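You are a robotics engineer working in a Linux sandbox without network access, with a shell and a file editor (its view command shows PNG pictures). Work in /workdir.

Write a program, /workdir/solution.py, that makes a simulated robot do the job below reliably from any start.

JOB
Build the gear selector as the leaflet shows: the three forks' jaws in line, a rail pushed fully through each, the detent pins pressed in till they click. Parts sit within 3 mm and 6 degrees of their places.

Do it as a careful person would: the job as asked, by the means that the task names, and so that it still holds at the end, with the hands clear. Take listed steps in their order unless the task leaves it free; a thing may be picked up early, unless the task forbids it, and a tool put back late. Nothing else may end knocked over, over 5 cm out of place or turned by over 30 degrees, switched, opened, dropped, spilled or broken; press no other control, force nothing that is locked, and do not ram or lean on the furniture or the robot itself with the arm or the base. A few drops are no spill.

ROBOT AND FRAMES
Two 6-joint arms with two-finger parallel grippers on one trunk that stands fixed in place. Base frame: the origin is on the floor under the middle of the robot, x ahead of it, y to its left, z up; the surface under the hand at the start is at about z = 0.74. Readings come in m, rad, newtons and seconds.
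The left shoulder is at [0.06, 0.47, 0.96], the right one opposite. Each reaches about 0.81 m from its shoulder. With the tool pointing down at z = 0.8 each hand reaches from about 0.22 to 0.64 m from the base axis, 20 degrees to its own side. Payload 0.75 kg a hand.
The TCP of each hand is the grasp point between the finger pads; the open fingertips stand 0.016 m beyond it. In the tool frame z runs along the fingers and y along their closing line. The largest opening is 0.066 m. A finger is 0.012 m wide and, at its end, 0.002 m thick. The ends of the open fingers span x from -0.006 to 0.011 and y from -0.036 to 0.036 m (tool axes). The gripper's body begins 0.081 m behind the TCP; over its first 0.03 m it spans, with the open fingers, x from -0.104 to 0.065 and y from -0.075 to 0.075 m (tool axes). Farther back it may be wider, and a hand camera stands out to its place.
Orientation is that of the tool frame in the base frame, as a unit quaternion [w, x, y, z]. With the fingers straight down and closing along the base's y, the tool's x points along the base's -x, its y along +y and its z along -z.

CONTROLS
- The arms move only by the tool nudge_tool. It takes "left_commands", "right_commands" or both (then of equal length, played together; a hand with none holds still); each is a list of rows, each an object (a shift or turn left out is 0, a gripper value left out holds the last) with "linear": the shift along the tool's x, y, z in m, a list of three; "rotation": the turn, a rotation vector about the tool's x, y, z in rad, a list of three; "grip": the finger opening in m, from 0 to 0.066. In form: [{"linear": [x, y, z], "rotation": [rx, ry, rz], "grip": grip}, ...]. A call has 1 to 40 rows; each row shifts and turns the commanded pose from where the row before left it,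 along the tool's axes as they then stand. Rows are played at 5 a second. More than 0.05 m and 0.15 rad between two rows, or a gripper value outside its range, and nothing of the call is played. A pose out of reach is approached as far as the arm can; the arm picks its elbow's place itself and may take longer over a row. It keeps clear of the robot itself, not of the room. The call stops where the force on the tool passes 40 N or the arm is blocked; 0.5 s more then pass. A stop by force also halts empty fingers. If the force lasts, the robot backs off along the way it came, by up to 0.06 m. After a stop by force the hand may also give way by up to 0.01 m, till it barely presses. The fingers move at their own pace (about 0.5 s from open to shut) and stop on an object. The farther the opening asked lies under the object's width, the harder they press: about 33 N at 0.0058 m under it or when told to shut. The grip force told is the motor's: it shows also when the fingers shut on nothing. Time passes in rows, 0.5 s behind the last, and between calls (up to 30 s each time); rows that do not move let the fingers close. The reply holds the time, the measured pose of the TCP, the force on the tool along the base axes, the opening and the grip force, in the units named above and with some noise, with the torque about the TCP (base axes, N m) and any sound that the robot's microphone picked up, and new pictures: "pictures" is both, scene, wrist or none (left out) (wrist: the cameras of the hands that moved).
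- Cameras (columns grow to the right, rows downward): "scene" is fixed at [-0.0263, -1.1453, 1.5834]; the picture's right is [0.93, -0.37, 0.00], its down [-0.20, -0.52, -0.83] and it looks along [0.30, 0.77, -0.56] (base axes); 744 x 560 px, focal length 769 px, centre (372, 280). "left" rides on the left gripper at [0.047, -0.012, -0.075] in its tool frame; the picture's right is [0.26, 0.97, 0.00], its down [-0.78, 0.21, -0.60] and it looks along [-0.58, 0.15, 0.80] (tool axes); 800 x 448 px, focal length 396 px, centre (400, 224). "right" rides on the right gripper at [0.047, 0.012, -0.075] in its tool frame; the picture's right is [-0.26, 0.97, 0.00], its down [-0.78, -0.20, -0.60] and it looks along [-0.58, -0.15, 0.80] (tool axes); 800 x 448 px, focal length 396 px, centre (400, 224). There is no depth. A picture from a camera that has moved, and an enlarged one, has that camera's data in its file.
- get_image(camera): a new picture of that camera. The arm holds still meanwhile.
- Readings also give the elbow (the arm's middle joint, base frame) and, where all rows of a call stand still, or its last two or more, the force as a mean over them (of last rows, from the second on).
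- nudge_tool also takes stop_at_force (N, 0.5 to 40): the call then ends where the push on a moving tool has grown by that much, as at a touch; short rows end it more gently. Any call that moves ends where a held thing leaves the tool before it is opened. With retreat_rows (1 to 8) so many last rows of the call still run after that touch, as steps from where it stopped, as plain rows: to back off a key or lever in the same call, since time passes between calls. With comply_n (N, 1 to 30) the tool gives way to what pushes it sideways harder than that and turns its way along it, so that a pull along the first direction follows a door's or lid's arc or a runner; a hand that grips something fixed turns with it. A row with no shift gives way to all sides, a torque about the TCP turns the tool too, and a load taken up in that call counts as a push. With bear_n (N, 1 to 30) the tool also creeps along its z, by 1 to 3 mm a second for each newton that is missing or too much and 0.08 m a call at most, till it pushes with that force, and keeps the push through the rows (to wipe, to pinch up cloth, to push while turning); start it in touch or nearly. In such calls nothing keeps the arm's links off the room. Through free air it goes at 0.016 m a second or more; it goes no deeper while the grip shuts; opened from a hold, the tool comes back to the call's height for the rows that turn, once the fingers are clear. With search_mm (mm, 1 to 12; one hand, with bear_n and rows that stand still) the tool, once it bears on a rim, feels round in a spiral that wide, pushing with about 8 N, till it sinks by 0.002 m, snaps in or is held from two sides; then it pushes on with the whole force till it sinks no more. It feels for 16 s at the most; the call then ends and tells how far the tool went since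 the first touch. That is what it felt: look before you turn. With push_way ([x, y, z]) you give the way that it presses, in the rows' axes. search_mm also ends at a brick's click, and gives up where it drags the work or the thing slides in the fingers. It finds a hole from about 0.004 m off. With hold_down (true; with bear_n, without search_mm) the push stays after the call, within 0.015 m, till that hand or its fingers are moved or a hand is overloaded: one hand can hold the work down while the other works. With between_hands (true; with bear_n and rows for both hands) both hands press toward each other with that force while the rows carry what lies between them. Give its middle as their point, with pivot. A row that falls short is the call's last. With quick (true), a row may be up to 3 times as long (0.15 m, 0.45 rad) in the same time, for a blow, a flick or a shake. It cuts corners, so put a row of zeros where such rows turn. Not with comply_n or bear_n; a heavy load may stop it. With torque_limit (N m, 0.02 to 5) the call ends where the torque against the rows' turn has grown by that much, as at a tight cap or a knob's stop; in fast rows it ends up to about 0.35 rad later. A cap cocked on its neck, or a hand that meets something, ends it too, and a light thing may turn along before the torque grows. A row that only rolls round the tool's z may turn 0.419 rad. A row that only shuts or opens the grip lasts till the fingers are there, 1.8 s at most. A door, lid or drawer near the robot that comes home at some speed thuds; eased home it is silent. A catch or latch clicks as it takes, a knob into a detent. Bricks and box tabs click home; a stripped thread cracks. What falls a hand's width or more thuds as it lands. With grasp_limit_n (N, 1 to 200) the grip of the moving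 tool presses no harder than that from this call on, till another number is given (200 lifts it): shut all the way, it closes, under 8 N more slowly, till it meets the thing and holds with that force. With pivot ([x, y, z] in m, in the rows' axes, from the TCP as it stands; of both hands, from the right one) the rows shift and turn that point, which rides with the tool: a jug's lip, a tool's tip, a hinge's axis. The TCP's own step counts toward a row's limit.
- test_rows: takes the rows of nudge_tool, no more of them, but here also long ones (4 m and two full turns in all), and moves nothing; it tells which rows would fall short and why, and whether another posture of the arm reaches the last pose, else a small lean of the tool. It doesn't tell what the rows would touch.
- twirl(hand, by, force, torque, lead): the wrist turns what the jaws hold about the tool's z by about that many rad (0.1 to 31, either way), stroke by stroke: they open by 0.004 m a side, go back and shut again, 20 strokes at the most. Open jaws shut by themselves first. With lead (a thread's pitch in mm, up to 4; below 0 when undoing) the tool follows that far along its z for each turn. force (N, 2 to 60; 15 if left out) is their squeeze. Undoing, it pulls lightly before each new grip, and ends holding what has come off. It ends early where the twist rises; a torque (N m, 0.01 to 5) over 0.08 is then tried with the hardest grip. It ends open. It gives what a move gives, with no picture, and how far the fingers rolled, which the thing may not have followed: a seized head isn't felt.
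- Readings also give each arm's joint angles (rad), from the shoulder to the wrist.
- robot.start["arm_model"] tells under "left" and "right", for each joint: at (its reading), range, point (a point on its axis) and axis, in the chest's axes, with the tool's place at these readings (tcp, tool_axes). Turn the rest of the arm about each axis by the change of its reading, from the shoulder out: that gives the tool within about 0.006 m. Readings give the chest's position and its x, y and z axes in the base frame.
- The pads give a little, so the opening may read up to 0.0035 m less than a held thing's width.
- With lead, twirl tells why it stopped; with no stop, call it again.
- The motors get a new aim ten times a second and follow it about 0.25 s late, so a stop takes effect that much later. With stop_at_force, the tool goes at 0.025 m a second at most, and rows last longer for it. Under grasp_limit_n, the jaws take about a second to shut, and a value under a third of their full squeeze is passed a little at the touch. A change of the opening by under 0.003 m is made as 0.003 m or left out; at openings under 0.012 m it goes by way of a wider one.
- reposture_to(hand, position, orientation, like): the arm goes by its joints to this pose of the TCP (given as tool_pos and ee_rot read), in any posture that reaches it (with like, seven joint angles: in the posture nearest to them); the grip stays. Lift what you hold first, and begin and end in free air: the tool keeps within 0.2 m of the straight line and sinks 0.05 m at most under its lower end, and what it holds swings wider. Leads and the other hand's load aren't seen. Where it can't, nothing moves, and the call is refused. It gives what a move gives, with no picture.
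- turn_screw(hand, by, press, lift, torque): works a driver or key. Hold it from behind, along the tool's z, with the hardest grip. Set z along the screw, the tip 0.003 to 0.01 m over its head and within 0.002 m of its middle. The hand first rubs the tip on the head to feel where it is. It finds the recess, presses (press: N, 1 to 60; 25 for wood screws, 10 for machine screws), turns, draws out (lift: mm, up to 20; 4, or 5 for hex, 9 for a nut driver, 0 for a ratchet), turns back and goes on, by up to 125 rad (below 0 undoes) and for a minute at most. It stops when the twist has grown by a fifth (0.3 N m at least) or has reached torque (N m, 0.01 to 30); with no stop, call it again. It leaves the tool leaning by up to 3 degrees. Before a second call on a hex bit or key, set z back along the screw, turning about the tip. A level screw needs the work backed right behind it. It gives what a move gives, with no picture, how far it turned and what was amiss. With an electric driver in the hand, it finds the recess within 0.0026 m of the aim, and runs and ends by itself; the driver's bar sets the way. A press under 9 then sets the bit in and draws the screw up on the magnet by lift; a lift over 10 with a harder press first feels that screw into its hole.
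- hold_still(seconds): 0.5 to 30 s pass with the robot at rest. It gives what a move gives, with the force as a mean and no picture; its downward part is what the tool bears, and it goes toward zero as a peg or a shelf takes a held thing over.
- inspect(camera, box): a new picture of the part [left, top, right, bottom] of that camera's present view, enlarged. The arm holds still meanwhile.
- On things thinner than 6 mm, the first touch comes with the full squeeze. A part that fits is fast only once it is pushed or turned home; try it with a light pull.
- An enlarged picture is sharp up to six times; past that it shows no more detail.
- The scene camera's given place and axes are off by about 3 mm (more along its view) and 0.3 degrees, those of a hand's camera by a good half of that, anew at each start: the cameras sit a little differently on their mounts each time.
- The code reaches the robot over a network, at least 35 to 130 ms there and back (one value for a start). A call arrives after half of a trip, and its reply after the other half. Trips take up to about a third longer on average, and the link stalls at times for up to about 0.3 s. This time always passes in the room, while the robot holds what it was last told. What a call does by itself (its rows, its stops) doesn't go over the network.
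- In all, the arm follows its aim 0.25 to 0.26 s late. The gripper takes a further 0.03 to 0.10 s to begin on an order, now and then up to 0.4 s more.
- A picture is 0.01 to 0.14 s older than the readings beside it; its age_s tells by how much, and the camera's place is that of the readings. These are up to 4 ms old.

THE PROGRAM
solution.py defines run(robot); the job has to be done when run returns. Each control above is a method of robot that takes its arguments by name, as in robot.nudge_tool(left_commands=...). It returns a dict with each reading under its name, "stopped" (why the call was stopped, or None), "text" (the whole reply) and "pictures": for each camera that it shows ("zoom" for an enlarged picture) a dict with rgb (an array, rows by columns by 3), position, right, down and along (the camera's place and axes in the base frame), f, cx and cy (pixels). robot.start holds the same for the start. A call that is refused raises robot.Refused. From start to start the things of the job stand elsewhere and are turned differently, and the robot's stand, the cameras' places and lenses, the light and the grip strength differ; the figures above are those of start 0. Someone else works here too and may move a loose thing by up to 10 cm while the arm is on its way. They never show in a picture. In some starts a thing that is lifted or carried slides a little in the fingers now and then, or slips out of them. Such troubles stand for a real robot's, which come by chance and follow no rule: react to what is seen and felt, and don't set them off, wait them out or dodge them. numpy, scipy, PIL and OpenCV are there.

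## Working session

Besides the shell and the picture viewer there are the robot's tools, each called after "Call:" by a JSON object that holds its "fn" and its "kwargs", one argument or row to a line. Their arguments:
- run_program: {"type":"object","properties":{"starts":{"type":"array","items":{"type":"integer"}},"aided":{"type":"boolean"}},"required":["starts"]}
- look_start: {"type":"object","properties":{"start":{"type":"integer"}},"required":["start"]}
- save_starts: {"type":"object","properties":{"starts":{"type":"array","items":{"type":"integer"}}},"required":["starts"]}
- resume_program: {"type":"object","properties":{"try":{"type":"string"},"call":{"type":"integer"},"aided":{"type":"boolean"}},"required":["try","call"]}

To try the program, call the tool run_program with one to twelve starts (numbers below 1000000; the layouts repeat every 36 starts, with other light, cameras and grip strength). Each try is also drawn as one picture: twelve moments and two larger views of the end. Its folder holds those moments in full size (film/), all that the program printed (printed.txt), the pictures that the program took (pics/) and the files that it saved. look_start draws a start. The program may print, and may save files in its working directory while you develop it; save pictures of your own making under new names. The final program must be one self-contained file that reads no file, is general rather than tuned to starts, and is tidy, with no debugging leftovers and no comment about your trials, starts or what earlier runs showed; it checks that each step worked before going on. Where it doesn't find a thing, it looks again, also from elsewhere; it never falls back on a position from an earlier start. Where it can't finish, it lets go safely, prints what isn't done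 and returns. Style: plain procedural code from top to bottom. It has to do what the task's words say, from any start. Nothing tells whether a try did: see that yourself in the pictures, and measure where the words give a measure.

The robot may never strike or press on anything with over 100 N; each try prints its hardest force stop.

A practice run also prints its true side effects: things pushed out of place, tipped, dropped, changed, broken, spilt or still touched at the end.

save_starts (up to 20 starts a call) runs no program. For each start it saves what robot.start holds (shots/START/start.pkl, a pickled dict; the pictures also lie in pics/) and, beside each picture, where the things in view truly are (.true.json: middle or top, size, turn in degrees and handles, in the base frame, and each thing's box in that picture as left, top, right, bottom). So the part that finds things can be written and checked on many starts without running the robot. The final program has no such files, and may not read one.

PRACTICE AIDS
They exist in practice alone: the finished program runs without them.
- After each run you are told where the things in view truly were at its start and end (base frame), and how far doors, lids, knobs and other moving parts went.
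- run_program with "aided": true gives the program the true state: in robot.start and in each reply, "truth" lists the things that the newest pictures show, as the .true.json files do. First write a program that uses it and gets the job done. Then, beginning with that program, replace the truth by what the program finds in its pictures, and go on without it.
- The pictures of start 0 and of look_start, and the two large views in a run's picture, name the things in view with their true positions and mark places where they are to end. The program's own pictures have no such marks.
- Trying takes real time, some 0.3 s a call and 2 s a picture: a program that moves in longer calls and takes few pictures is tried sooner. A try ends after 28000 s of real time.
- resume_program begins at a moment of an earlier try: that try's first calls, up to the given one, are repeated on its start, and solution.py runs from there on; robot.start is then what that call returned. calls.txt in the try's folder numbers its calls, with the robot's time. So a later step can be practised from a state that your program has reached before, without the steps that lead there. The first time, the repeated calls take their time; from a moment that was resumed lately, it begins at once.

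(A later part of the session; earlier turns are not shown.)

```bash
cd /workdir; cat tmp/p1.txt | tail -60; ls runs | tail; wc -l src/*.py; cat solution.py
```

```text
0 cpu 59 pr~8 cl3 sl5 cl~6 cr3 rr1 rr1 rl~7 rr2 pl3 pr3 pl5
9 cpu 67 cl3 sl3 cl~6 cr3 rr1 rr2 rr2 pl~8 pl3 pl~12 pl3 FAIL pin []
10 cpu 67 rr~3 cl3 sl3 cl~7 cr3 rr1 rr1 rr~5 rr1 pr4 pr~5 pr3 pl~7 pl3
13 cpu 55 cl3 sr3 cr5 rr1 rr2 rr2 pl3 pl3 pr~16 pr3
24 cpu 85 cl3 sl3 cl~6 cr3 rr1 rr2 rr2 pl~5 pl3 pl~10 pl3 pl~14 pl3
26 cpu 64 pr~18 cl3 sl4 cl~6 cr3 rr1 rr2 rr~7 rr1 pl3 pl4 pl~8 pl3
33 cpu 46 cl3 sr4 cl~6 cr3 rr1 rr2 rr~3 rr1 pl3 pl4 pl4
019_start16
019_start2
020_start2
021_start2
022_start3
022_start5
023_start5
024_start3
025_start3
026_start3
  176 src/10_base.py
  206 src/20_models.py
  257 src/30_vision.py
  230 src/40_motion.py
  206 src/50_paths.py
  255 src/60_find.py
  277 src/70_plan.py
  264 src/80_steps.py
  163 src/90_run.py
 2034 total
import sys; sys.path.insert(0,'/workdir/dev'); import dv
run=dv.resumed('022_start3',1095)
```

```bash
cd /workdir; cat runs/026_start3/log.txt | cut -c1-220 | tail -150
```

```text
    step 1153 behind 0.0 left -3.5 side [-1.7  0.   0. ] rot [-6. -5.  9.] F [-6.  4.  3.] 
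    step 1154 behind 0.2 left -3.9 side [-0.9 -0.6  0. ] rot [-6. -4.  9.] F [-7.  4.  4.] 
    step 1155 behind 0.0 left -3.9 side [-0.9 -0.8  0. ] rot [-8. -3.  8.] F [-5.  4.  3.] 
 crept 1155 feed_in left -3.9
    step 1156 behind 0.0 left 6.3 side [-0.9 -0.8  0. ] rot [-8. -3.  8.] F [-5.  3.  4.] 
    step 1157 behind 1.6 left 5.6 side [ 0.2 -0.5  0. ] rot [-8. -3.  8.] F [-8.  8.  5.] 
    step 1158 behind 2.5 left 5.1 side [ 0.3 -0.9  0. ] rot [-11.  -6.   7.] F [-7.  7.  6.] 
    step 1159 behind 3.8 left 3.8 side [ 0.3 -0.9  0. ] rot [-13.  -8.   6.] F [-7.  8.  7.] 
    step 1160 behind 3.9 left 3.5 side [ 0.5 -1.3  0. ] rot [-16.  -7.   5.] F [-10.   8.   8.] 
 crept 1160 feed_in left 3.5
    stir 1161 [-0.1  0.3  0. ] [-4.  1.  4.]
    stir 1162 [ 0.8 -1.5 -1.5] [-3.  5.  8.]
    stir 1163 [ 0.2 -0.8 -1.1] [-4. -0.  4.]
    stir 1164 [ 1.2 -2.7 -2.2] [-4.  7.  8.]
    stir 1165 [ 0.3 -1.6 -2.5] [ 1. -3.  4.]
    step 1166 behind 0.0 left 1.1 side [ 0.6 -2.7  0. ] rot [-17. -14.  10.] F [ 2. -5.  2.] 
    step 1167 behind 1.1 left 1.2 side [ 0.5 -2.6  0. ] rot [-18. -20.   7.] F [ 5. -7.  1.] 
    step 1168 behind 2.3 left 1.4 side [ 0.6 -2.2  0. ] rot [-20. -23.   5.] F [ 5. -7.  1.] 
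 crept 1168 feed_in left 1.4
 grip 1170 left 28 -> 27.4
  view call 1175 scene q 0.63 n 2164 corr 0.7mm 0.03deg
  view call 1179 left q 0.51 n 739 corr 0.1mm 0.10deg
  refit 1181 pin q 0.57 n 173 doubt 0.44 [-0.5 -0.1 -0.4 -0.2 -4.7 -0. ] s0.57 l0.57
  refit 1181 pin q 0.24 n 121 doubt 0.71 [-3.3 -0.3  9.5 11.5 -2.1 -0. ] s0.30 l0.20
  refit 1181 pin q 0.31 n 157 doubt 0.57 [-3.6 -0.3  6.   0.7 14.   0. ] s0.34 l0.29
  refit 1181 pin q 0.43 n 168 doubt 0.52 [ 0.5  0.1  1.1 -1.7 -0.5  0. ] s0.37 l0.48
  view call 1183 left q 0.47 n 719 corr 0.5mm 0.07deg
  refit 1185 pin q 0.55 n 283 doubt 0.34 [ 0.3  0.1 -0.1 -0.  -0.2 -0. ] s0.57 l0.56 l0.52
  refit 1185 pin q 0.28 n 218 doubt 0.51 [-0.   0.8  8.1 11.3  8.8  0. ] s0.31 l0.22 l0.33
  refit 1185 pin q 0.28 n 255 doubt 0.46 [-0.8 -0.4  6.1 -3.1  8.5  0. ] s0.36 l0.23 l0.28
  refit 1185 pin q 0.55 n 282 doubt 0.34 [ 0.3  0.1 -0.1 -0.  -0.2  0. ] s0.57 l0.57 l0.53
 examined 1185 pin [37.9 69.1 71.3] [-0.01  0.07 -1.  ] short 9.27257150180425 [-0.  -1.6  9.3]
  view call 1187 scene q 0.63 n 2162 corr 0.8mm 0.03deg
  bench pin q 0.01 n 159 was 0.59
  view call 1193 scene q 0.64 n 2162 corr 0.8mm 0.03deg
  view call 1197 left q 0.48 n 976 corr 0.7mm 0.03deg
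  refit 1199 pin q 0.01 n 266 doubt 1.01 [-1.2 -3.1 -1.1  0.2 -0.5  0. ] s0.01 l0.02
TROUBLE in examine 1199 the pin isn't where it was
  view call 1201 scene q 0.63 n 2162 corr 0.7mm 0.03deg
SURVEY 1206
  view call 1207 scene q 0.63 n 2162 corr 0.8mm 0.03deg
  view call 1214 left q 0.55 n 1502 corr 0.6mm 0.03deg
  view call 1217 left q 0.50 n 1081 corr 0.6mm 0.05deg
  view call 1220 left q 0.50 n 865 corr 0.6mm 0.04deg
part cranked fork [-11.4  21.9  78.8] [-0.  0.  1.] 0.53
part cranked fork [ 11.  -61.8  78.6] [-0.01  0.    1.  ] 0.53
part straight fork [ -0.5 -19.9  78.8] [-0.01  0.    1.  ] 0.51
part pin [37.9 69.1 71.3] [-0.01  0.06 -1.  ] 0.62
part pin [ 95.6 332.3   8.4] [ 0.29  0.96 -0.  ] 0.61
part rail [-38.6 -13.3  40.4] [0. 1. 0.] 0.56
part rail [ 37.9 -13.6  39.8] [0. 1. 0.] 0.47
part rail [ -0.2 -13.6  40. ] [0. 1. 0.] 0.42
part pin [-117.7  133.1    9.3] [-0.28  0.96 -0.02] 0.58
PRESS_PIN 1222
  view call 1224 left q 0.44 n 270 corr 0.6mm 0.06deg
    step 1226 behind 0.0 left 19.9 side [1.8 0.2 0. ] rot [-3. -2.  3.] F [ 1. -2.  3.] 
    step 1227 behind 0.0 left 14.7 side [0.4 1.  0. ] rot [-1.  1.  4.] F [ 2. -2.  2.] 
    step 1228 behind 0.0 left 12.8 side [-0.2  0.9  0. ] rot [-2.  1.  6.] F [ 2. -1.  2.] 
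    step 1229 behind 0.1 left 10.4 side [0.2 0.3 0. ] rot [-3. -1.  4.] F [-1.  1.  2.] 
    step 1230 behind 0.0 left 7.2 side [0.2 0.4 0. ] rot [-2.  2.  6.] F [-2.  2.  3.] 
    step 1231 behind 0.0 left 4.6 side [-0.1 -0.2  0. ] rot [-4.  0.  6.] F [-2.  3.  2.] 
    step 1232 behind 0.0 left 2.0 side [-0.8 -0.7  0. ] rot [-4.  1.  6.] F [-2.  2.  2.] 
    step 1233 behind 0.0 left 1.1 side [-0.5 -1.2  0. ] rot [-6. -1.  5.] F [ 2. -1.  3.] 
    step 1234 behind 0.7 left -1.0 side [-0.8 -0.6  0. ] rot [-5. -0.  6.] F [ 2. -1.  2.] 
    step 1235 behind 0.0 left -1.4 side [-0.7 -0.5  0. ] rot [-5. -1.  4.] F [-2.  1.  3.] 
 crept 1235 press_pin left -1.4
    step 1236 behind 0.0 left 0.2 side [-0.3 -0.8  0. ] rot [-6. -2.  5.] F [ 1. -0.  3.] 
    step 1237 behind 0.7 left -0.2 side [ 0.1 -0.6  0. ] rot [-6. -4.  5.] F [2. 0. 5.] 
    step 1238 behind 1.4 left -0.6 side [ 0.2 -0.7  0. ] rot [-7. -4.  5.] F [ 0. -0.  6.] 
    step 1239 behind 1.6 left -0.6 side [ 0.3 -0.7  0. ] rot [-7. -4.  5.] F [ 1. -1.  6.] 
    step 1240 behind 2.3 left -0.6 side [ 0.5 -0.7  0. ] rot [-8. -5.  5.] F [-2.  1.  7.] 
 crept 1240 press_pin left -0.6
    lean 1241 [40.5 71.8 78.6] F [-3.  3.  9.] lag [ 3. -9. -7. -5.  4.  2.] q [ -810.   925.   887.    40.   962. -1642.]
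    lean 1242 [40.3 72.1 76. ] F [-6.  6. 13.] lag [  3. -17. -15.  -4.   2.   2.] q [ -810.   931.   883.    40.   965. -1642.]
  SOUND 1243 heard: snap
    lean 1243 [39.3 72.5 72.1] F [-2.  3. 16.] lag [  1. -24. -22.  -2.  -2.  -0.] q [ -812.   939.   880.    42.   969. -1644.]
  view call 1248 scene q 0.63 n 2162 corr 0.7mm 0.03deg
  view call 1252 left q 0.55 n 931 corr 0.3mm 0.05deg
  refit 1254 pin q 0.19 n 204 doubt 0.44 [  2.    0.5  -0.1   1.7 -15.   -0. ] s0.14 l0.22
  refit 1254 pin q 0.61 n 150 doubt 0.44 [-1.4 -0.3  8.6 -0.4  3.6 -0. ] s0.63 l0.60
  refit 1254 pin q 0.61 n 150 doubt 0.44 [-1.4 -0.3  8.6 -0.5  3.5  0. ] s0.63 l0.60
  refit 1254 pin q 0.33 n 157 doubt 0.56 [1.  0.6 5.6 1.1 3.5 0. ] s0.57 l0.20
  view call 1256 left q 0.53 n 861 corr 0.5mm 0.09deg
  refit 1258 pin q 0.58 n 245 doubt 0.39 [ 0.3  0.1 -0.1 -0.   0.1  0. ] s0.63 l0.60 l0.54
  refit 1258 pin q 0.58 n 245 doubt 0.39 [ 0.3  0.1 -0.1 -0.   0.1  0. ] s0.63 l0.60 l0.54
  refit 1258 pin q 0.58 n 245 doubt 0.39 [ 0.3  0.1 -0.1 -0.   0.1  0. ] s0.63 l0.60 l0.54
  refit 1258 pin q 0.50 n 249 doubt 0.41 [-0.   0.  -0.8 -0.4  0.1 -0. ] s0.28 l0.60 l0.54
 examined 1258 pin [37.9 70.2 62.9] [ 0.  0. -1.] short 0.9367467511129064 [-0.1  0.1  0.9]
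  view call 1261 scene q 0.64 n 2163 corr 0.7mm 0.03deg
  view call 1267 scene q 0.63 n 2163 corr 0.7mm 0.03deg
  view call 1271 left q 0.61 n 155 corr 1.6mm 0.11deg
  refit 1273 pin q 0.52 n 267 doubt 0.38 [-1.   0.2 -0.8 -0.4  0.2 -0. ] s0.53 l0.52
  refit 1273 pin q 0.53 n 267 doubt 0.38 [-1.1  0.2 -0.8 -0.4  0.2  0. ] s0.53 l0.52
 examined 1273 pin [ 95.1 331.6   9.5] [ 0.29  0.96 -0.01] short None 
  view call 1275 scene q 0.64 n 2163 corr 0.7mm 0.03deg
MOVE 1280 pin l c3.7(0.8+2.9) w18 tilt 24/65 cpu 42
  view call 1282 left q 0.00 n 0 corr 0.0mm 0.00deg
  refit 1284 pin q 0.45 n 128 doubt 0.89 [ 0.3  1.  -0.3 -0.3  0.6  0. ] l0.45
    step 1285 behind 0.0 left 29.4 side [-0.2 -0.9 -0.4] rot [-0.  6.  1.] F [ 3. -2.  1.] 
    step 1286 behind 0.0 left 25.4 side [-0.5  0.  -0. ] rot [-1.  6.  0.] F [ 2. -3.  1.] 
    step 1287 behind 0.0 left 22.0 side [-0.7  1.   0.4] rot [-1.  5.  1.] F [ 3. -2.  3.] 
    step 1288 behind 0.0 left 19.9 side [-0.4  1.1  0.4] rot [-2.  1.  1.] F [ 2. -1.  2.] 
    step 1289 behind 0.8 left 16.9 side [0.1 0.9 0.4] rot [-4. -0.  2.] F [ 2. -2.  2.] 
    step 1290 behind 0.3 left 11.5 side [-1.5 -0.6 -0.4] rot [-1.  5.  2.] F [-4.  2.  2.] 
    step 1291 behind 0.0 left 7.4 side [-0.9  0.2 -0. ] rot [0. 5. 4.] F [-6.  2.  3.] 
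    step 1292 behind 0.0 left 4.2 side [-0.7  0.  -0.1] rot [0. 5. 4.] F [-5.  3.  3.] 
    step 1293 behind 0.0 left -2.0 side [-1.   0.6  0.1] rot [3. 9. 6.] F [-8.  5.  4.] 
    step 1294 behind 0.0 left -2.0 side [ 0.5 -0.2 -0. ] rot [1. 5. 5.] F [-10.   5.   2.] 
 crept 1294 take_hold left -2.0
 grip 1295 left 0 -> 16.5
  view call 1299 left q 0.50 n 237 corr 0.3mm 0.07deg
  view call 1302 scene q 0.61 n 1824 corr 0.2mm 0.03deg
  measure_held 1304 pin q 0.67 n 69 doubt 0.43 [ 0.4  0.  -2.7 -0.   0.2 -0.1] l0.65 s0.71
  view call 1307 right q 0.58 n 729 corr 0.9mm 0.11deg
  measure_held 1309 pin q 0.62 n 118 doubt 0.33 [-0.1 -0.4  0.3  0.2 -0.9  0.5] l0.65 s0.76 r0.56
    step 1311 behind 0.0 left 17.1 side [ 2.3 -1.5  0. ] rot [-8. -5.  7.] F [0. 2. 2.] 
    step 1312 behind 3.7 left 15.9 side [ 1.4 -1.8  0. ] rot [-14.  -6.   9.] F [2. 0. 2.] 
    step 1313 behind 4.8 left 11.4 side [ 0.1 -1.   0. ] rot [-11.  -7.   7.] F [ 2. -1.  2.] 
    step 1314 behind 1.0 left 10.3 side [-0.7 -0.8  0. ] rot [-8. -9.  1.] F [-0. -1.  1.] 
    step 1315 behind 2.4 left 6.9 side [-0.9 -0.2  0. ] rot [-7. -8.  1.] F [-0.  0.  1.] 
    step 1316 behind 0.4 left 1.1 side [-1.6  0.4  0. ] rot [-2. -5. -1.] F [-2.  4.  3.] 
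    step 1317 behind 0.0 left 0.7 side [-1.6  0.1  0. ] rot [-3. -6. -2.] F [-2.  2.  3.] 
    step 1318 behind 0.4 left -1.9 side [-0.8  1.2  0. ] rot [ 1. -4. -0.] F [-4.  6.  3.] 
    step 1319 behind 0.0 left -1.4 side [0.6 0.4 0. ] rot [ 3. -3. -1.] F [-4.  6.  3.] 
 crept 1319 feed_in left -1.4
    step 1320 behind 0.0 left 8.8 side [1.  0.5 0. ] rot [ 1. -1.  1.] F [-2.  3.  2.] 
    step 1321 behind 1.6 left 5.8 side [0.1 0.1 0. ] rot [ 3.  1. -1.] F [-6.  6.  5.] 
    step 1322 behind 0.0 left 5.4 side [ 0.3 -0.1  0. ] rot [ 2.  1. -0.] F [-8. 12.  7.] 
    step 1323 behind 1.5 left 5.4 side [ 0.6 -0.3  0. ] rot [-1. -2.  1.] F [-7. 10.  8.] 
    step 1324 behind 3.4 left 5.2 side [ 1.1 -0.6  0. ] rot [ 1. -4. -1.] F [-7. 11. 10.] 
 crept 1324 feed_in left 5.2
    stir 1325 [ 1.6 -0.3  0.2] [-4.  4.  6.]
    stir 1326 [ 1.5 -0.1 -1.4] [-6. 10.  7.]
    stir 1327 [ 3.9 -1.  -1.6] [-4.  1.  8.]
    stir 1328 [ 3.6 -0.6 -1.4] [2. 2. 4.]
    step 1329 behind 0.0 left 3.9 side [ 4.7 -1.   0. ] rot [-12. -11.   1.] F [ 6. -4.  3.] 
    step 1330 behind 2.1 left 4.1 side [ 4.5 -0.9  0. ] rot [-14. -14.   1.] F [ 8. -5.  3.] 
 crept 1330 feed_in left 4.1
  view call 1333 left q 0.51 n 297 corr 0.3mm 0.06deg
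  view call 1336 scene q 0.62 n 972 corr 0.2mm 0.05deg
  measure_held 1338 pin q 0.66 n 74 doubt 0.45 [ 1.9  0.4 -1.2 -0.4 -5.8 -1. ] l0.64 s0.72
  view call 1340 right q 0.59 n 726 corr 0.8mm 0.10deg
  measure_held 1342 pin q 0.60 n 122 doubt 0.33 [-0.2 -0.2  0.3 -0.  -0.5 -0.1] l0.63 s0.72 r0.52
TROUBLE in set_down 1343 the pin has slid too far in the fingers
TROUBLE in tidy_up 1344 no place to lay the pin down
TROUBLE in tidy_up 1344 no place to lay the pin down
TROUBLE in tidy_up 1344 no place to lay the pin down
TROUBLE in tidy_up 1344 no place to lay the pin down
TROUBLE in tidy_up 1344 no place to lay the pin down
TROUBLE in tidy_up 1344 no place to lay the pin down
```

```bash
cd /workdir; cat src/10_base.py src/20_models.py
```

```text
"""Builds the gear selector: three forks, then three rails, then three detent pins.

Lengths are in mm and angles in rad. The world frame is the housing's: its origin lies on the bench under
the middle of the black plate, y runs along the rails towards the pin holes, z is up. The housing and the
racks serve as a calibration target, from which the arms' joint errors and the cameras' places are found.
"""
import heapq
from contextlib import contextmanager, suppress
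from functools import cache
from itertools import product
from types import SimpleNamespace as Record

import cv2
import numpy as np
from numpy.linalg import inv, norm
from scipy.spatial.transform import Rotation

HANDS = ("left", "right")
OTHER = {"left": "right", "right": "left"}
X, Y, Z = np.eye(3)
DEG = np.pi / 180
S = Record()  # all that is known during one run


class Trouble(Exception):
    """A step that could not be done as planned."""


# ---------------------------------------------------------------------------------------------- geometry

def unit(v):
    return v / np.maximum(norm(v, axis=-1, keepdims=True), 1e-12)


def pose(p=(0, 0, 0), R=np.eye(3)):
    T = np.eye(4)
    T[:3, :3], T[:3, 3] = R, p
    return T


def shift(x=0.0, y=0.0, z=0.0):
    return pose((x, y, z))


def turn(axis, angle):
    """The turn about coordinate axis 0, 1 or 2; an array of angles gives an array of poses."""
    i, j = (axis + 1) % 3, (axis + 2) % 3
    T = np.zeros(np.shape(angle) + (4, 4))
    T[..., axis, axis] = T[..., 3, 3] = 1
    T[..., i, i] = T[..., j, j] = np.cos(angle)
    T[..., j, i] = np.sin(angle)
    T[..., i, j] = -np.sin(angle)
    return T


def from_twist(x):
    return pose(x[:3], Rotation.from_rotvec(x[3:]).as_matrix())


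def to_twist(T):
    return np.r_[T[:3, 3], Rotation.from_matrix(T[:3, :3]).as_rotvec()]


def adjoint(T):
    """Carries a small twist from the frame T into the frame that T is given in."""
    R = T[:3, :3]
    return np.block([[R, np.cross(T[:3, 3], R.T).T], [np.zeros((3, 3)), R]])


def carry(T, points):
    return points @ np.swapaxes(T[..., :3, :3], -1, -2) + (T[..., None, :3, 3] if T.ndim > 2 else T[:3, 3])


def along_z(p, z, y):
    """The pose at p with its z along z and its y as near to y as can be."""
    z = unit(np.asarray(z, float))
    x = unit(np.cross(y, z) + 1e-9 * X)
    return pose(p, np.c_[x, np.cross(z, x), z])


def box(x0, x1, y0, y1, z0, z1):
    """One box as a set of boxes. Each has five rows: its three axes, its middle, its half sizes."""
    low, high = np.array([x0, y0, z0], float), np.array([x1, y1, z1], float)
    return np.array([[X, Y, Z, (low + high) / 2, abs(high - low) / 2]])


def carry_boxes(T, boxes):
    out = boxes.copy()
    out[:, :4] = boxes[:, :4] @ T[:3, :3].T
    out[:, 3] += T[:3, 3]
    return out


def box_coordinates(points, boxes):
    axes = boxes[:, :3].reshape(-1, 3)
    middles = (axes * np.repeat(boxes[:, 3], 3, axis=0)).sum(1)
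    return (points @ axes.T - middles).reshape(points.shape[:-1] + (len(boxes), 3))


def box_distance(points, boxes):
    """The distance from each point to the nearest box, below 0 inside one."""
    q = abs(box_coordinates(points, boxes)) - boxes[:, 4]
    return (norm(np.maximum(q, 0), axis=-1) + np.minimum(q.max(-1), 0)).min(-1)


def hidden(points, eye, boxes):
    """Which points a box hides from the eye."""
    if not len(boxes) or not len(points):
        return np.zeros(len(points), bool)
    start = box_coordinates(points, boxes)
    way = box_coordinates(eye, boxes) - start + 1e-9
    middle, half = -start / way, boxes[:, 4] / abs(way)
    enter, leave = (middle - half).max(2), (middle + half).min(2)
    return ((enter < leave) & (leave > 0) & (enter < 1)).any(1)


# -------------------------------------------------------------------------------------------------- arms

BENCH_HEIGHT = 740.0
SHOULDER = {"left": np.array([60.0, 470.0, 959.9]), "right": np.array([60.0, -470.0, 959.9])}
JOINT_SIGN = {"left": np.array([-1, 1, 1, -1, 1, -1]), "right": np.ones(6)}
JOINT_INDEX = [0, 1, 3, 4, 5, 6]
UPPER_ARM, FOREARM, HAND_LENGTH, ELBOW_BEND = 305.9, 300.1, 199.7, 0.1959
JOINT_LOW = np.array([-2.2, -1.7, 0.40, -3.0, 0.2, -3.0])
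JOINT_HIGH = np.array([2.2, 1.24, 2.95, 3.0, 2.15, 3.0])


def links(hand, q):
    """Base-frame poses of the turret, upper arm, forearm, wrist and tool; q may hold many postures."""
    turret = pose(SHOULDER[hand]) @ turn(2, q[..., 0])
    upper = turret @ turn(1, q[..., 1] + ELBOW_BEND)
    fore = upper @ shift(z=UPPER_ARM) @ turn(1, q[..., 2] - ELBOW_BEND)
    wrist = fore @ shift(z=FOREARM) @ turn(2, q[..., 3])
    tool = wrist @ turn(1, q[..., 4]) @ turn(2, q[..., 5]) @ shift(z=HAND_LENGTH)
    return turret, upper, fore, wrist, tool


def joint_twists(frames):
    """Each joint's axis as a column: the twist that a unit turn of it gives to the rest of the arm."""
    turret, upper, fore, wrist, tool = frames
    axes = np.array([turret[:3, 2], upper[:3, 1], fore[:3, 1], wrist[:3, 2], wrist[:3, 1], tool[:3, 2]])
    points = np.array([T[:3, 3] for T in (turret, upper, fore, wrist, wrist, wrist)])
    return np.c_[np.cross(points, axes), axes].T


def solve_joints(hand, T):
    """The posture for one or many base-frame tool poses; past full stretch the elbow comes out straight."""
    w = T[..., :3, 3] - HAND_LENGTH * T[..., :3, 2] - SHOULDER[hand]
    waist = np.arctan2(w[..., 1], w[..., 0])
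    cosine = ((w * w).sum(-1) - UPPER_ARM ** 2 - FOREARM ** 2) / (2 * UPPER_ARM * FOREARM)
    bend = np.arccos(np.clip(cosine, -1, 1))
    lean = (np.arctan2(norm(w[..., :2], axis=-1), w[..., 2])
            - np.arctan2(FOREARM * np.sin(bend), UPPER_ARM + FOREARM * np.cos(bend)))
    M = turn(1, -lean - bend) @ turn(2, -waist) @ T
    return np.stack([waist, lean - ELBOW_BEND, bend + ELBOW_BEND, np.arctan2(M[..., 1, 2], M[..., 0, 2]),
                     np.arccos(np.clip(M[..., 2, 2], -1, 1)), np.arctan2(M[..., 2, 1], -M[..., 2, 0])], -1)


def tool_pose(hand, q=None):
    """The tool's true world pose, at the true posture q or as the arm stands."""
    return S.base @ links(hand, posture(hand) if q is None else q)[-1]


def posture(hand):
    return S.arm[hand].reading + S.errors[JOINT_ERRORS[hand]]


def posture_for(hand, T):
    return solve_joints(hand, inv(S.base) @ T)


def in_range(hand, q):
    reading = q - S.errors[JOINT_ERRORS[hand]]
    return ((reading > JOINT_LOW + 0.06) & (reading < JOINT_HIGH - 0.06)).all(-1)


# ------------------------------------------------------------------------------------------------ models
# An edge sample has six rows: its place, its direction, the normals of the two faces that meet there, the
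# side that is known to be brighter, and (1, 0, 0) if it shows only as an outline.

NOTHING = np.zeros(3)


def line_edges(a, b, normals=(NOTHING, NOTHING), bright=NOTHING, smooth=False, trim=0.0, step=3.0):
    a, b = np.array(a, float), np.array(b, float)
    length = norm(b - a)
    count = max(1, round((length - 2 * trim) / step))
    spots = trim + (np.arange(count) + 0.5) / count * (length - 2 * trim)
    return [(a + s * unit(b - a), unit(b - a), *normals, bright, smooth * X) for s in spots]


def circle_edges(middle, normal, radius, bright=0, count=16):
    rays = [np.cos(a) * X + np.sin(a) * np.cross(normal, X) for a in np.arange(count) * 2 * np.pi / count]
    return [(middle + radius * r, np.cross(normal, r), normal, normal, bright * r, NOTHING) for r in rays]


def rectangle_edges(x0, x1, y0, y1, z, bright=0, trim=2.0):
    corners = [(x0, y0, z), (x1, y0, z), (x1, y1, z), (x0, y1, z)]
    return [e for k, out in enumerate((-Y, X, Y, -X))
            for e in line_edges(corners[k], corners[(k + 1) % 4], bright=bright * out, trim=trim)]


def loft_edges(rings, step=2.0):
    """The convex edges of a solid that runs through rings of corners, counterclockwise about its axis."""
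    rings = np.array(rings, float)
    ahead = np.roll(rings, -1, axis=1)
    axis = unit(rings[-1].mean(0) - rings[0].mean(0))
    sides = unit(np.cross(ahead[:-1] - rings[:-1], rings[1:] - rings[:-1]))
    faces = np.concatenate([[0 * rings[0] - axis], sides, [0 * rings[0] + axis]])
    found = []
    for k, m in np.ndindex(rings.shape[:2]):
        found.append((rings[k, m], ahead[k, m], faces[k, m], faces[k + 1, m], -1))
        if k < len(sides):
            found.append((rings[k, m], rings[k + 1, m], sides[k, m - 1], sides[k, m], 1))
    return [e for a, b, n1, n2, sense in found if sense * np.cross(n1, n2) @ (b - a) > 1e-6
            for e in line_edges(a, b, (n1, n2), smooth=n1 @ n2 > 0.9, step=step)]


def slab_edges(outline, half):
    """A solid with this outline in x and z, reaching so far to both sides in y."""
    return loft_edges([[(x, y, z) for x, z in outline] for y in (half, -half)])


def round_edges(profile, step=2.0):
    """A solid of revolution about z from its (z, radius) corners."""
    angles = np.arange(24) * 2 * np.pi / 24
    return loft_edges([np.c_[r * np.cos(angles), r * np.sin(angles), 0 * angles + z] for z, r in profile], step)


def make_model(edges, boxes, core=1.0, **more):
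    """The boxes hold the thing; shrunk, and narrowed to the core of a round thing, they hide what is behind.

    A part also has a middle, a key point that goes in first, and details (place, radius) worth a close look.
    """
    boxes = np.concatenate(boxes)
    screens = boxes.copy()
    screens[:, 4] = np.maximum(screens[:, 4] * (core, core, 1) - 0.4, 0.1)
    return Record(edges=np.array(edges), boxes=boxes, screens=screens, **more)


FLOOR, BORE_HEIGHT, BRIDGE_TOP, POCKET_TOP = 20.0, 40.0, 60.0, 28.0
WALL_FACE, PIN_ROW = -101.8, 70.0
LANES = (-38.0, 0.0, 38.0)
POCKET_ROWS = (22.0, -20.0, -62.0)


def fixture_model():
    """The housing on its plate, with the three racks beside it."""
    edges, boxes = [], []

    def block(x0, x1, y0, y1, z0, z1, trim=2.0, foot=0, posts=False):
        boxes.append(box(x0, x1, y0, y1, z0, z1))
        edges.extend(rectangle_edges(x0, x1, y0, y1, z1, trim=trim))
        if foot is not None:
            edges.extend(rectangle_edges(x0, x1, y0, y1, max(z0, 0.5), foot, trim))
        for x, y in product((x0, x1), (y0, y1)) if posts else ():
            edges.extend(line_edges((x, y, z0), (x, y, z1), trim=trim))

    def pocket(x0, x1, y0, y1, z0, z1, wall=3.0):
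        edges.extend(rectangle_edges(x0, x1, y0, y1, z1) + rectangle_edges(x0, x1, y0, y1, z0)
                     + rectangle_edges(x0 + wall, x1 - wall, y0 + wall, y1 - wall, z1 - 1.2, trim=1.5))
        boxes.extend([box(x0, x0 + wall, y0, y1, z0, z1), box(x1 - wall, x1, y0, y1, z0, z1),
                      box(x0, x1, y0, y0 + wall, z0, z1), box(x0, x1, y1 - wall, y1, z0, z1)])

    block(-75.8, 75.8, -121.8, 121.8, 0, 12.1, foot=1, posts=True)
    block(-64, 64, -107.1, 101.1, 12.1, 19.9, trim=6, foot=-1)
    block(-57.9, 57.9, WALL_FACE, -88.2, FLOOR, 54.8, trim=4, posts=True)
    block(-57.9, 57.9, 82.8, 95.8, FLOOR, 60.1, trim=4, posts=True)
    block(-57.9, 57.9, 58, 82.8, 49.2, 60.1, trim=4, posts=True)
    for side in (-1, 1):
        block(*sorted((side * 57.5, side * 60.6)), -88.2, 82.8, FLOOR, 29.8, trim=4)
        for y in (-114, 114):
            edges += circle_edges(np.array([side * 68, y, 14.8]), Z, 4.0, -1, 8)
        for y in (-60, 55):
            edges += circle_edges(np.array([side * 70, y, 18.9]), Z, 3.0, 0, 8)
            boxes.append(box(side * 62, side * 75, y - 6, y + 6, 12, 19))
    for x in LANES:
        edges += circle_edges(np.array([x, PIN_ROW, 59.4]), Z, 6.1, 1)
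        for y, normal in ((WALL_FACE, -Y), (-88.2, Y), (95.8, Y)):
            edges += circle_edges(np.array([x, y, BORE_HEIGHT]), normal, 7.6)
    for (x0, x1), y in zip(((-57.2, -4.7), (-19.2, 19.2), (4.7, 57.2)), POCKET_ROWS):
        pocket(x0, x1, y - 15.3, y + 15.3, FLOOR, POCKET_TOP)

    block(1, 169, 173.1, 247, 0, 4.1, foot=None)
    for x, y1 in ((25, 225.8), (85, 240.3), (145, 240.3)):
        pocket(x - 15.5, x + 15.5, 187, y1, 4.1, 12.5)
    for x, y in product((55, 115), (179, 239)):
        edges += circle_edges(np.array([x, y, 6.8]), Z, 3.2, 0, 6)
    block(-68.1, -32, 153.1, 297.2, 0, 16, trim=3, posts=True)
    for y in (177, 225, 273):
        edges += circle_edges(np.array([-50, y, 16]), Z, 6.5, 1)
    block(70, 190, -340, -190, 0, 3.8, foot=None)
    for y in (-213, -317.3):
        boxes.append(box(72, 188, y - 5, y + 5, 3.8, 16))
        for x0, x1 in ((72, 81.2), (94.8, 123.2), (136.8, 165.2), (178.8, 188)):
            block(x0, x1, y - 5, y + 5, 16, 21.3, trim=1, foot=None)
    return make_model(edges, boxes)


def fork_model(crank):
    """Origin under the hub, y along the bore, z up; the jaws stand crank mm towards x."""
    edges = slab_edges([(-15.9, 0), (15.9, 0), (15.9, 23.7), (12, 32), (-12, 32), (-15.9, 23.7)], 11.6)
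    boxes = [box(-16, 16, -11.7, 11.7, 0, 24), box(-12, 12, -11.7, 11.7, 24, 32)]
    for side in (-1, 1):
        edges += circle_edges(np.array([0, side * 11.6, BORE_HEIGHT - FLOOR]), side * Y, 7.8)
        x0, x1 = sorted((crank + side * 28.2, crank + side * 38.8))
        edges += slab_edges([(x0, 92.4), (x1, 92.4), (x1, 109.9), (x0, 109.9)], 6.0)
        boxes.append(box(x0, x1, -6, 6, 92.4, 110))
    arc = np.linspace(-84, 84, 13) * DEG
    edges += slab_edges([(crank + r * np.sin(a), 96.1 - r * np.cos(a)) for r, angles in ((38, arc), (30, arc[::-1])) for a in angles], 5.0)
    boxes += [carry_boxes(shift(crank, 0, 96.1) @ turn(1, -a), box(-8, 8, -5, 5, -38, -30)) for a in arc[1::2]]
    if crank:
        edges += slab_edges([(-12, 32), (12.5, 32), (31.3, 58.7), (9.5, 71.7)], 5.0)
        edges += slab_edges([(15.9, 0), (31, 0), (31, 7.2), (15.9, 7.2)], 11.6)
        boxes += [carry_boxes(shift(0.5, 0, 32) @ turn(1, 30 * DEG), box(-11, 11, -5, 5, -5, 38)), box(16, 31, -11.7, 11.7, 0, 7.2)]
    else:
        edges += slab_edges([(-10.8, 32), (10.8, 32), (10.8, 61), (-10.8, 61)], 5.0)
        boxes.append(box(-10.8, 10.8, -5, 5, 32, 62))
    edges = np.array(edges)
    outside = [box_distance(edges[:, 0] + edges[:, k], np.concatenate(boxes)) > 0.1 for k in (2, 3)]
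    middle = np.array([crank * 0.7, 0, 58])
    return make_model(edges[outside[0] & outside[1]], boxes, round=False, middle=middle, key=NOTHING, details=[(middle, 72)])


RAIL_LENGTH, KNOB_LENGTH, PIN_LENGTH, HEAD_LENGTH = 225.0, 25.0, 27.5, 12.0


def rail_model():
    """Origin at the knob's free end, z towards the tip."""
    profile = [(0, 7.5), (1.5, 9), (KNOB_LENGTH - 1, 9), (KNOB_LENGTH, 8), (KNOB_LENGTH, 6), (191.5, 6), (194.5, 4.2), (198.5, 4.2),
               (201.5, 6), (RAIL_LENGTH - 6, 6), (RAIL_LENGTH, 3.5)]
    return make_model(round_edges(profile, 3.0), [box(-9, 9, -9, 9, 0, KNOB_LENGTH), box(-6, 6, -6, 6, KNOB_LENGTH, RAIL_LENGTH)],
                      core=0.75, round=True, middle=RAIL_LENGTH / 2 * Z, key=RAIL_LENGTH * Z, details=[(32 * Z, 45), (193 * Z, 45)])


def pin_model():
    """Origin on top of the head, z towards the tip."""
    profile = [(0, 8), (1, 9), (HEAD_LENGTH, 9), (HEAD_LENGTH, 6), (23.5, 6), (24.5, 5)]
    return make_model(round_edges(profile, 1.0), [box(-9, 9, -9, 9, 0, HEAD_LENGTH), box(-6, 6, -6, 6, HEAD_LENGTH, PIN_LENGTH - 2)],
                      core=0.75, round=True, middle=10.0 * Z, key=PIN_LENGTH * Z, details=[(12 * Z, 30)])


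def leaflet_model():
    """Origin in the middle of the card's lower edge, x away from the reader."""
    lean = turn(1, 30 * DEG)
    card = lean @ turn(1, -90 * DEG)
    edges = np.array(rectangle_edges(6, 303, -210, 210, 2, bright=-1, trim=5))[::2] @ card[:3, :3].T
    return make_model(edges, [carry_boxes(lean, box(-1, 40, -213, 213, 0, 306)), box(30, 195, -213, 213, 0, 60)])


LEAFLET = leaflet_model()
FIXTURES = fixture_model()
MODELS = {"cranked fork": fork_model(38.0), "straight fork": fork_model(0.0), "rail": rail_model(), "pin": pin_model()}


# A finger's section at some z of the tool: its x from and to, and its two faces beyond the opening.
FINGER_PROFILE = np.array([(-72, -21, 22, 8, 30), (-46, -28, 30, 6, 30), (-33, -23, 21, 5, 25), (-20, -17, 17.5, 3.5, 18),
                           (0, -9, 13, 0.5, 8), (16, -3, 9.5, 0, 3)])
HAND_BOXES = np.concatenate([box(-19, 19, -76, 76, -98, -72), box(19, 63, -27, 27, -96, -72), box(-107, -35, -22, 22, -136, -96),
                             box(-35, 15, -22, 22, -131, -98), box(-32, 32, -32, 32, -225, -131)])
LINK_BOXES = (box(-70, 70, -70, 70, -130, 30), box(-45, 45, -45, 45, 0, UPPER_ARM + 20), box(-32, 32, -32, 32, -20, FOREARM))


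def finger_section(z):
    return [np.interp(z, FINGER_PROFILE[:, 0], column) for column in FINGER_PROFILE[:, 1:].T]


def finger_boxes(opening):
    """The fingers in the tool frame, in slices from the tip to the root."""
    boxes, levels = [], (16, 10, 3, -5, -14, -24, -35, -48, -72)
    for side, (z0, z1) in product((-1, 1), zip(levels, levels[1:])):
        x0, x1, inner, outer = finger_section(max(z1, -46))
        boxes.append(box(x0, x1, side * (opening / 2 + inner - 1), side * (opening / 2 + outer), z0, z1))
    return np.concatenate(boxes)


def arm_boxes(hand, q=None):
    frames = links(hand, posture(hand) if q is None else q)
    gripper = np.concatenate([HAND_BOXES, finger_boxes(S.arm[hand].opening)])
    return np.concatenate([carry_boxes(S.base @ T, b) for T, b in zip(frames[:3] + frames[4:], LINK_BOXES + (gripper,))])
```

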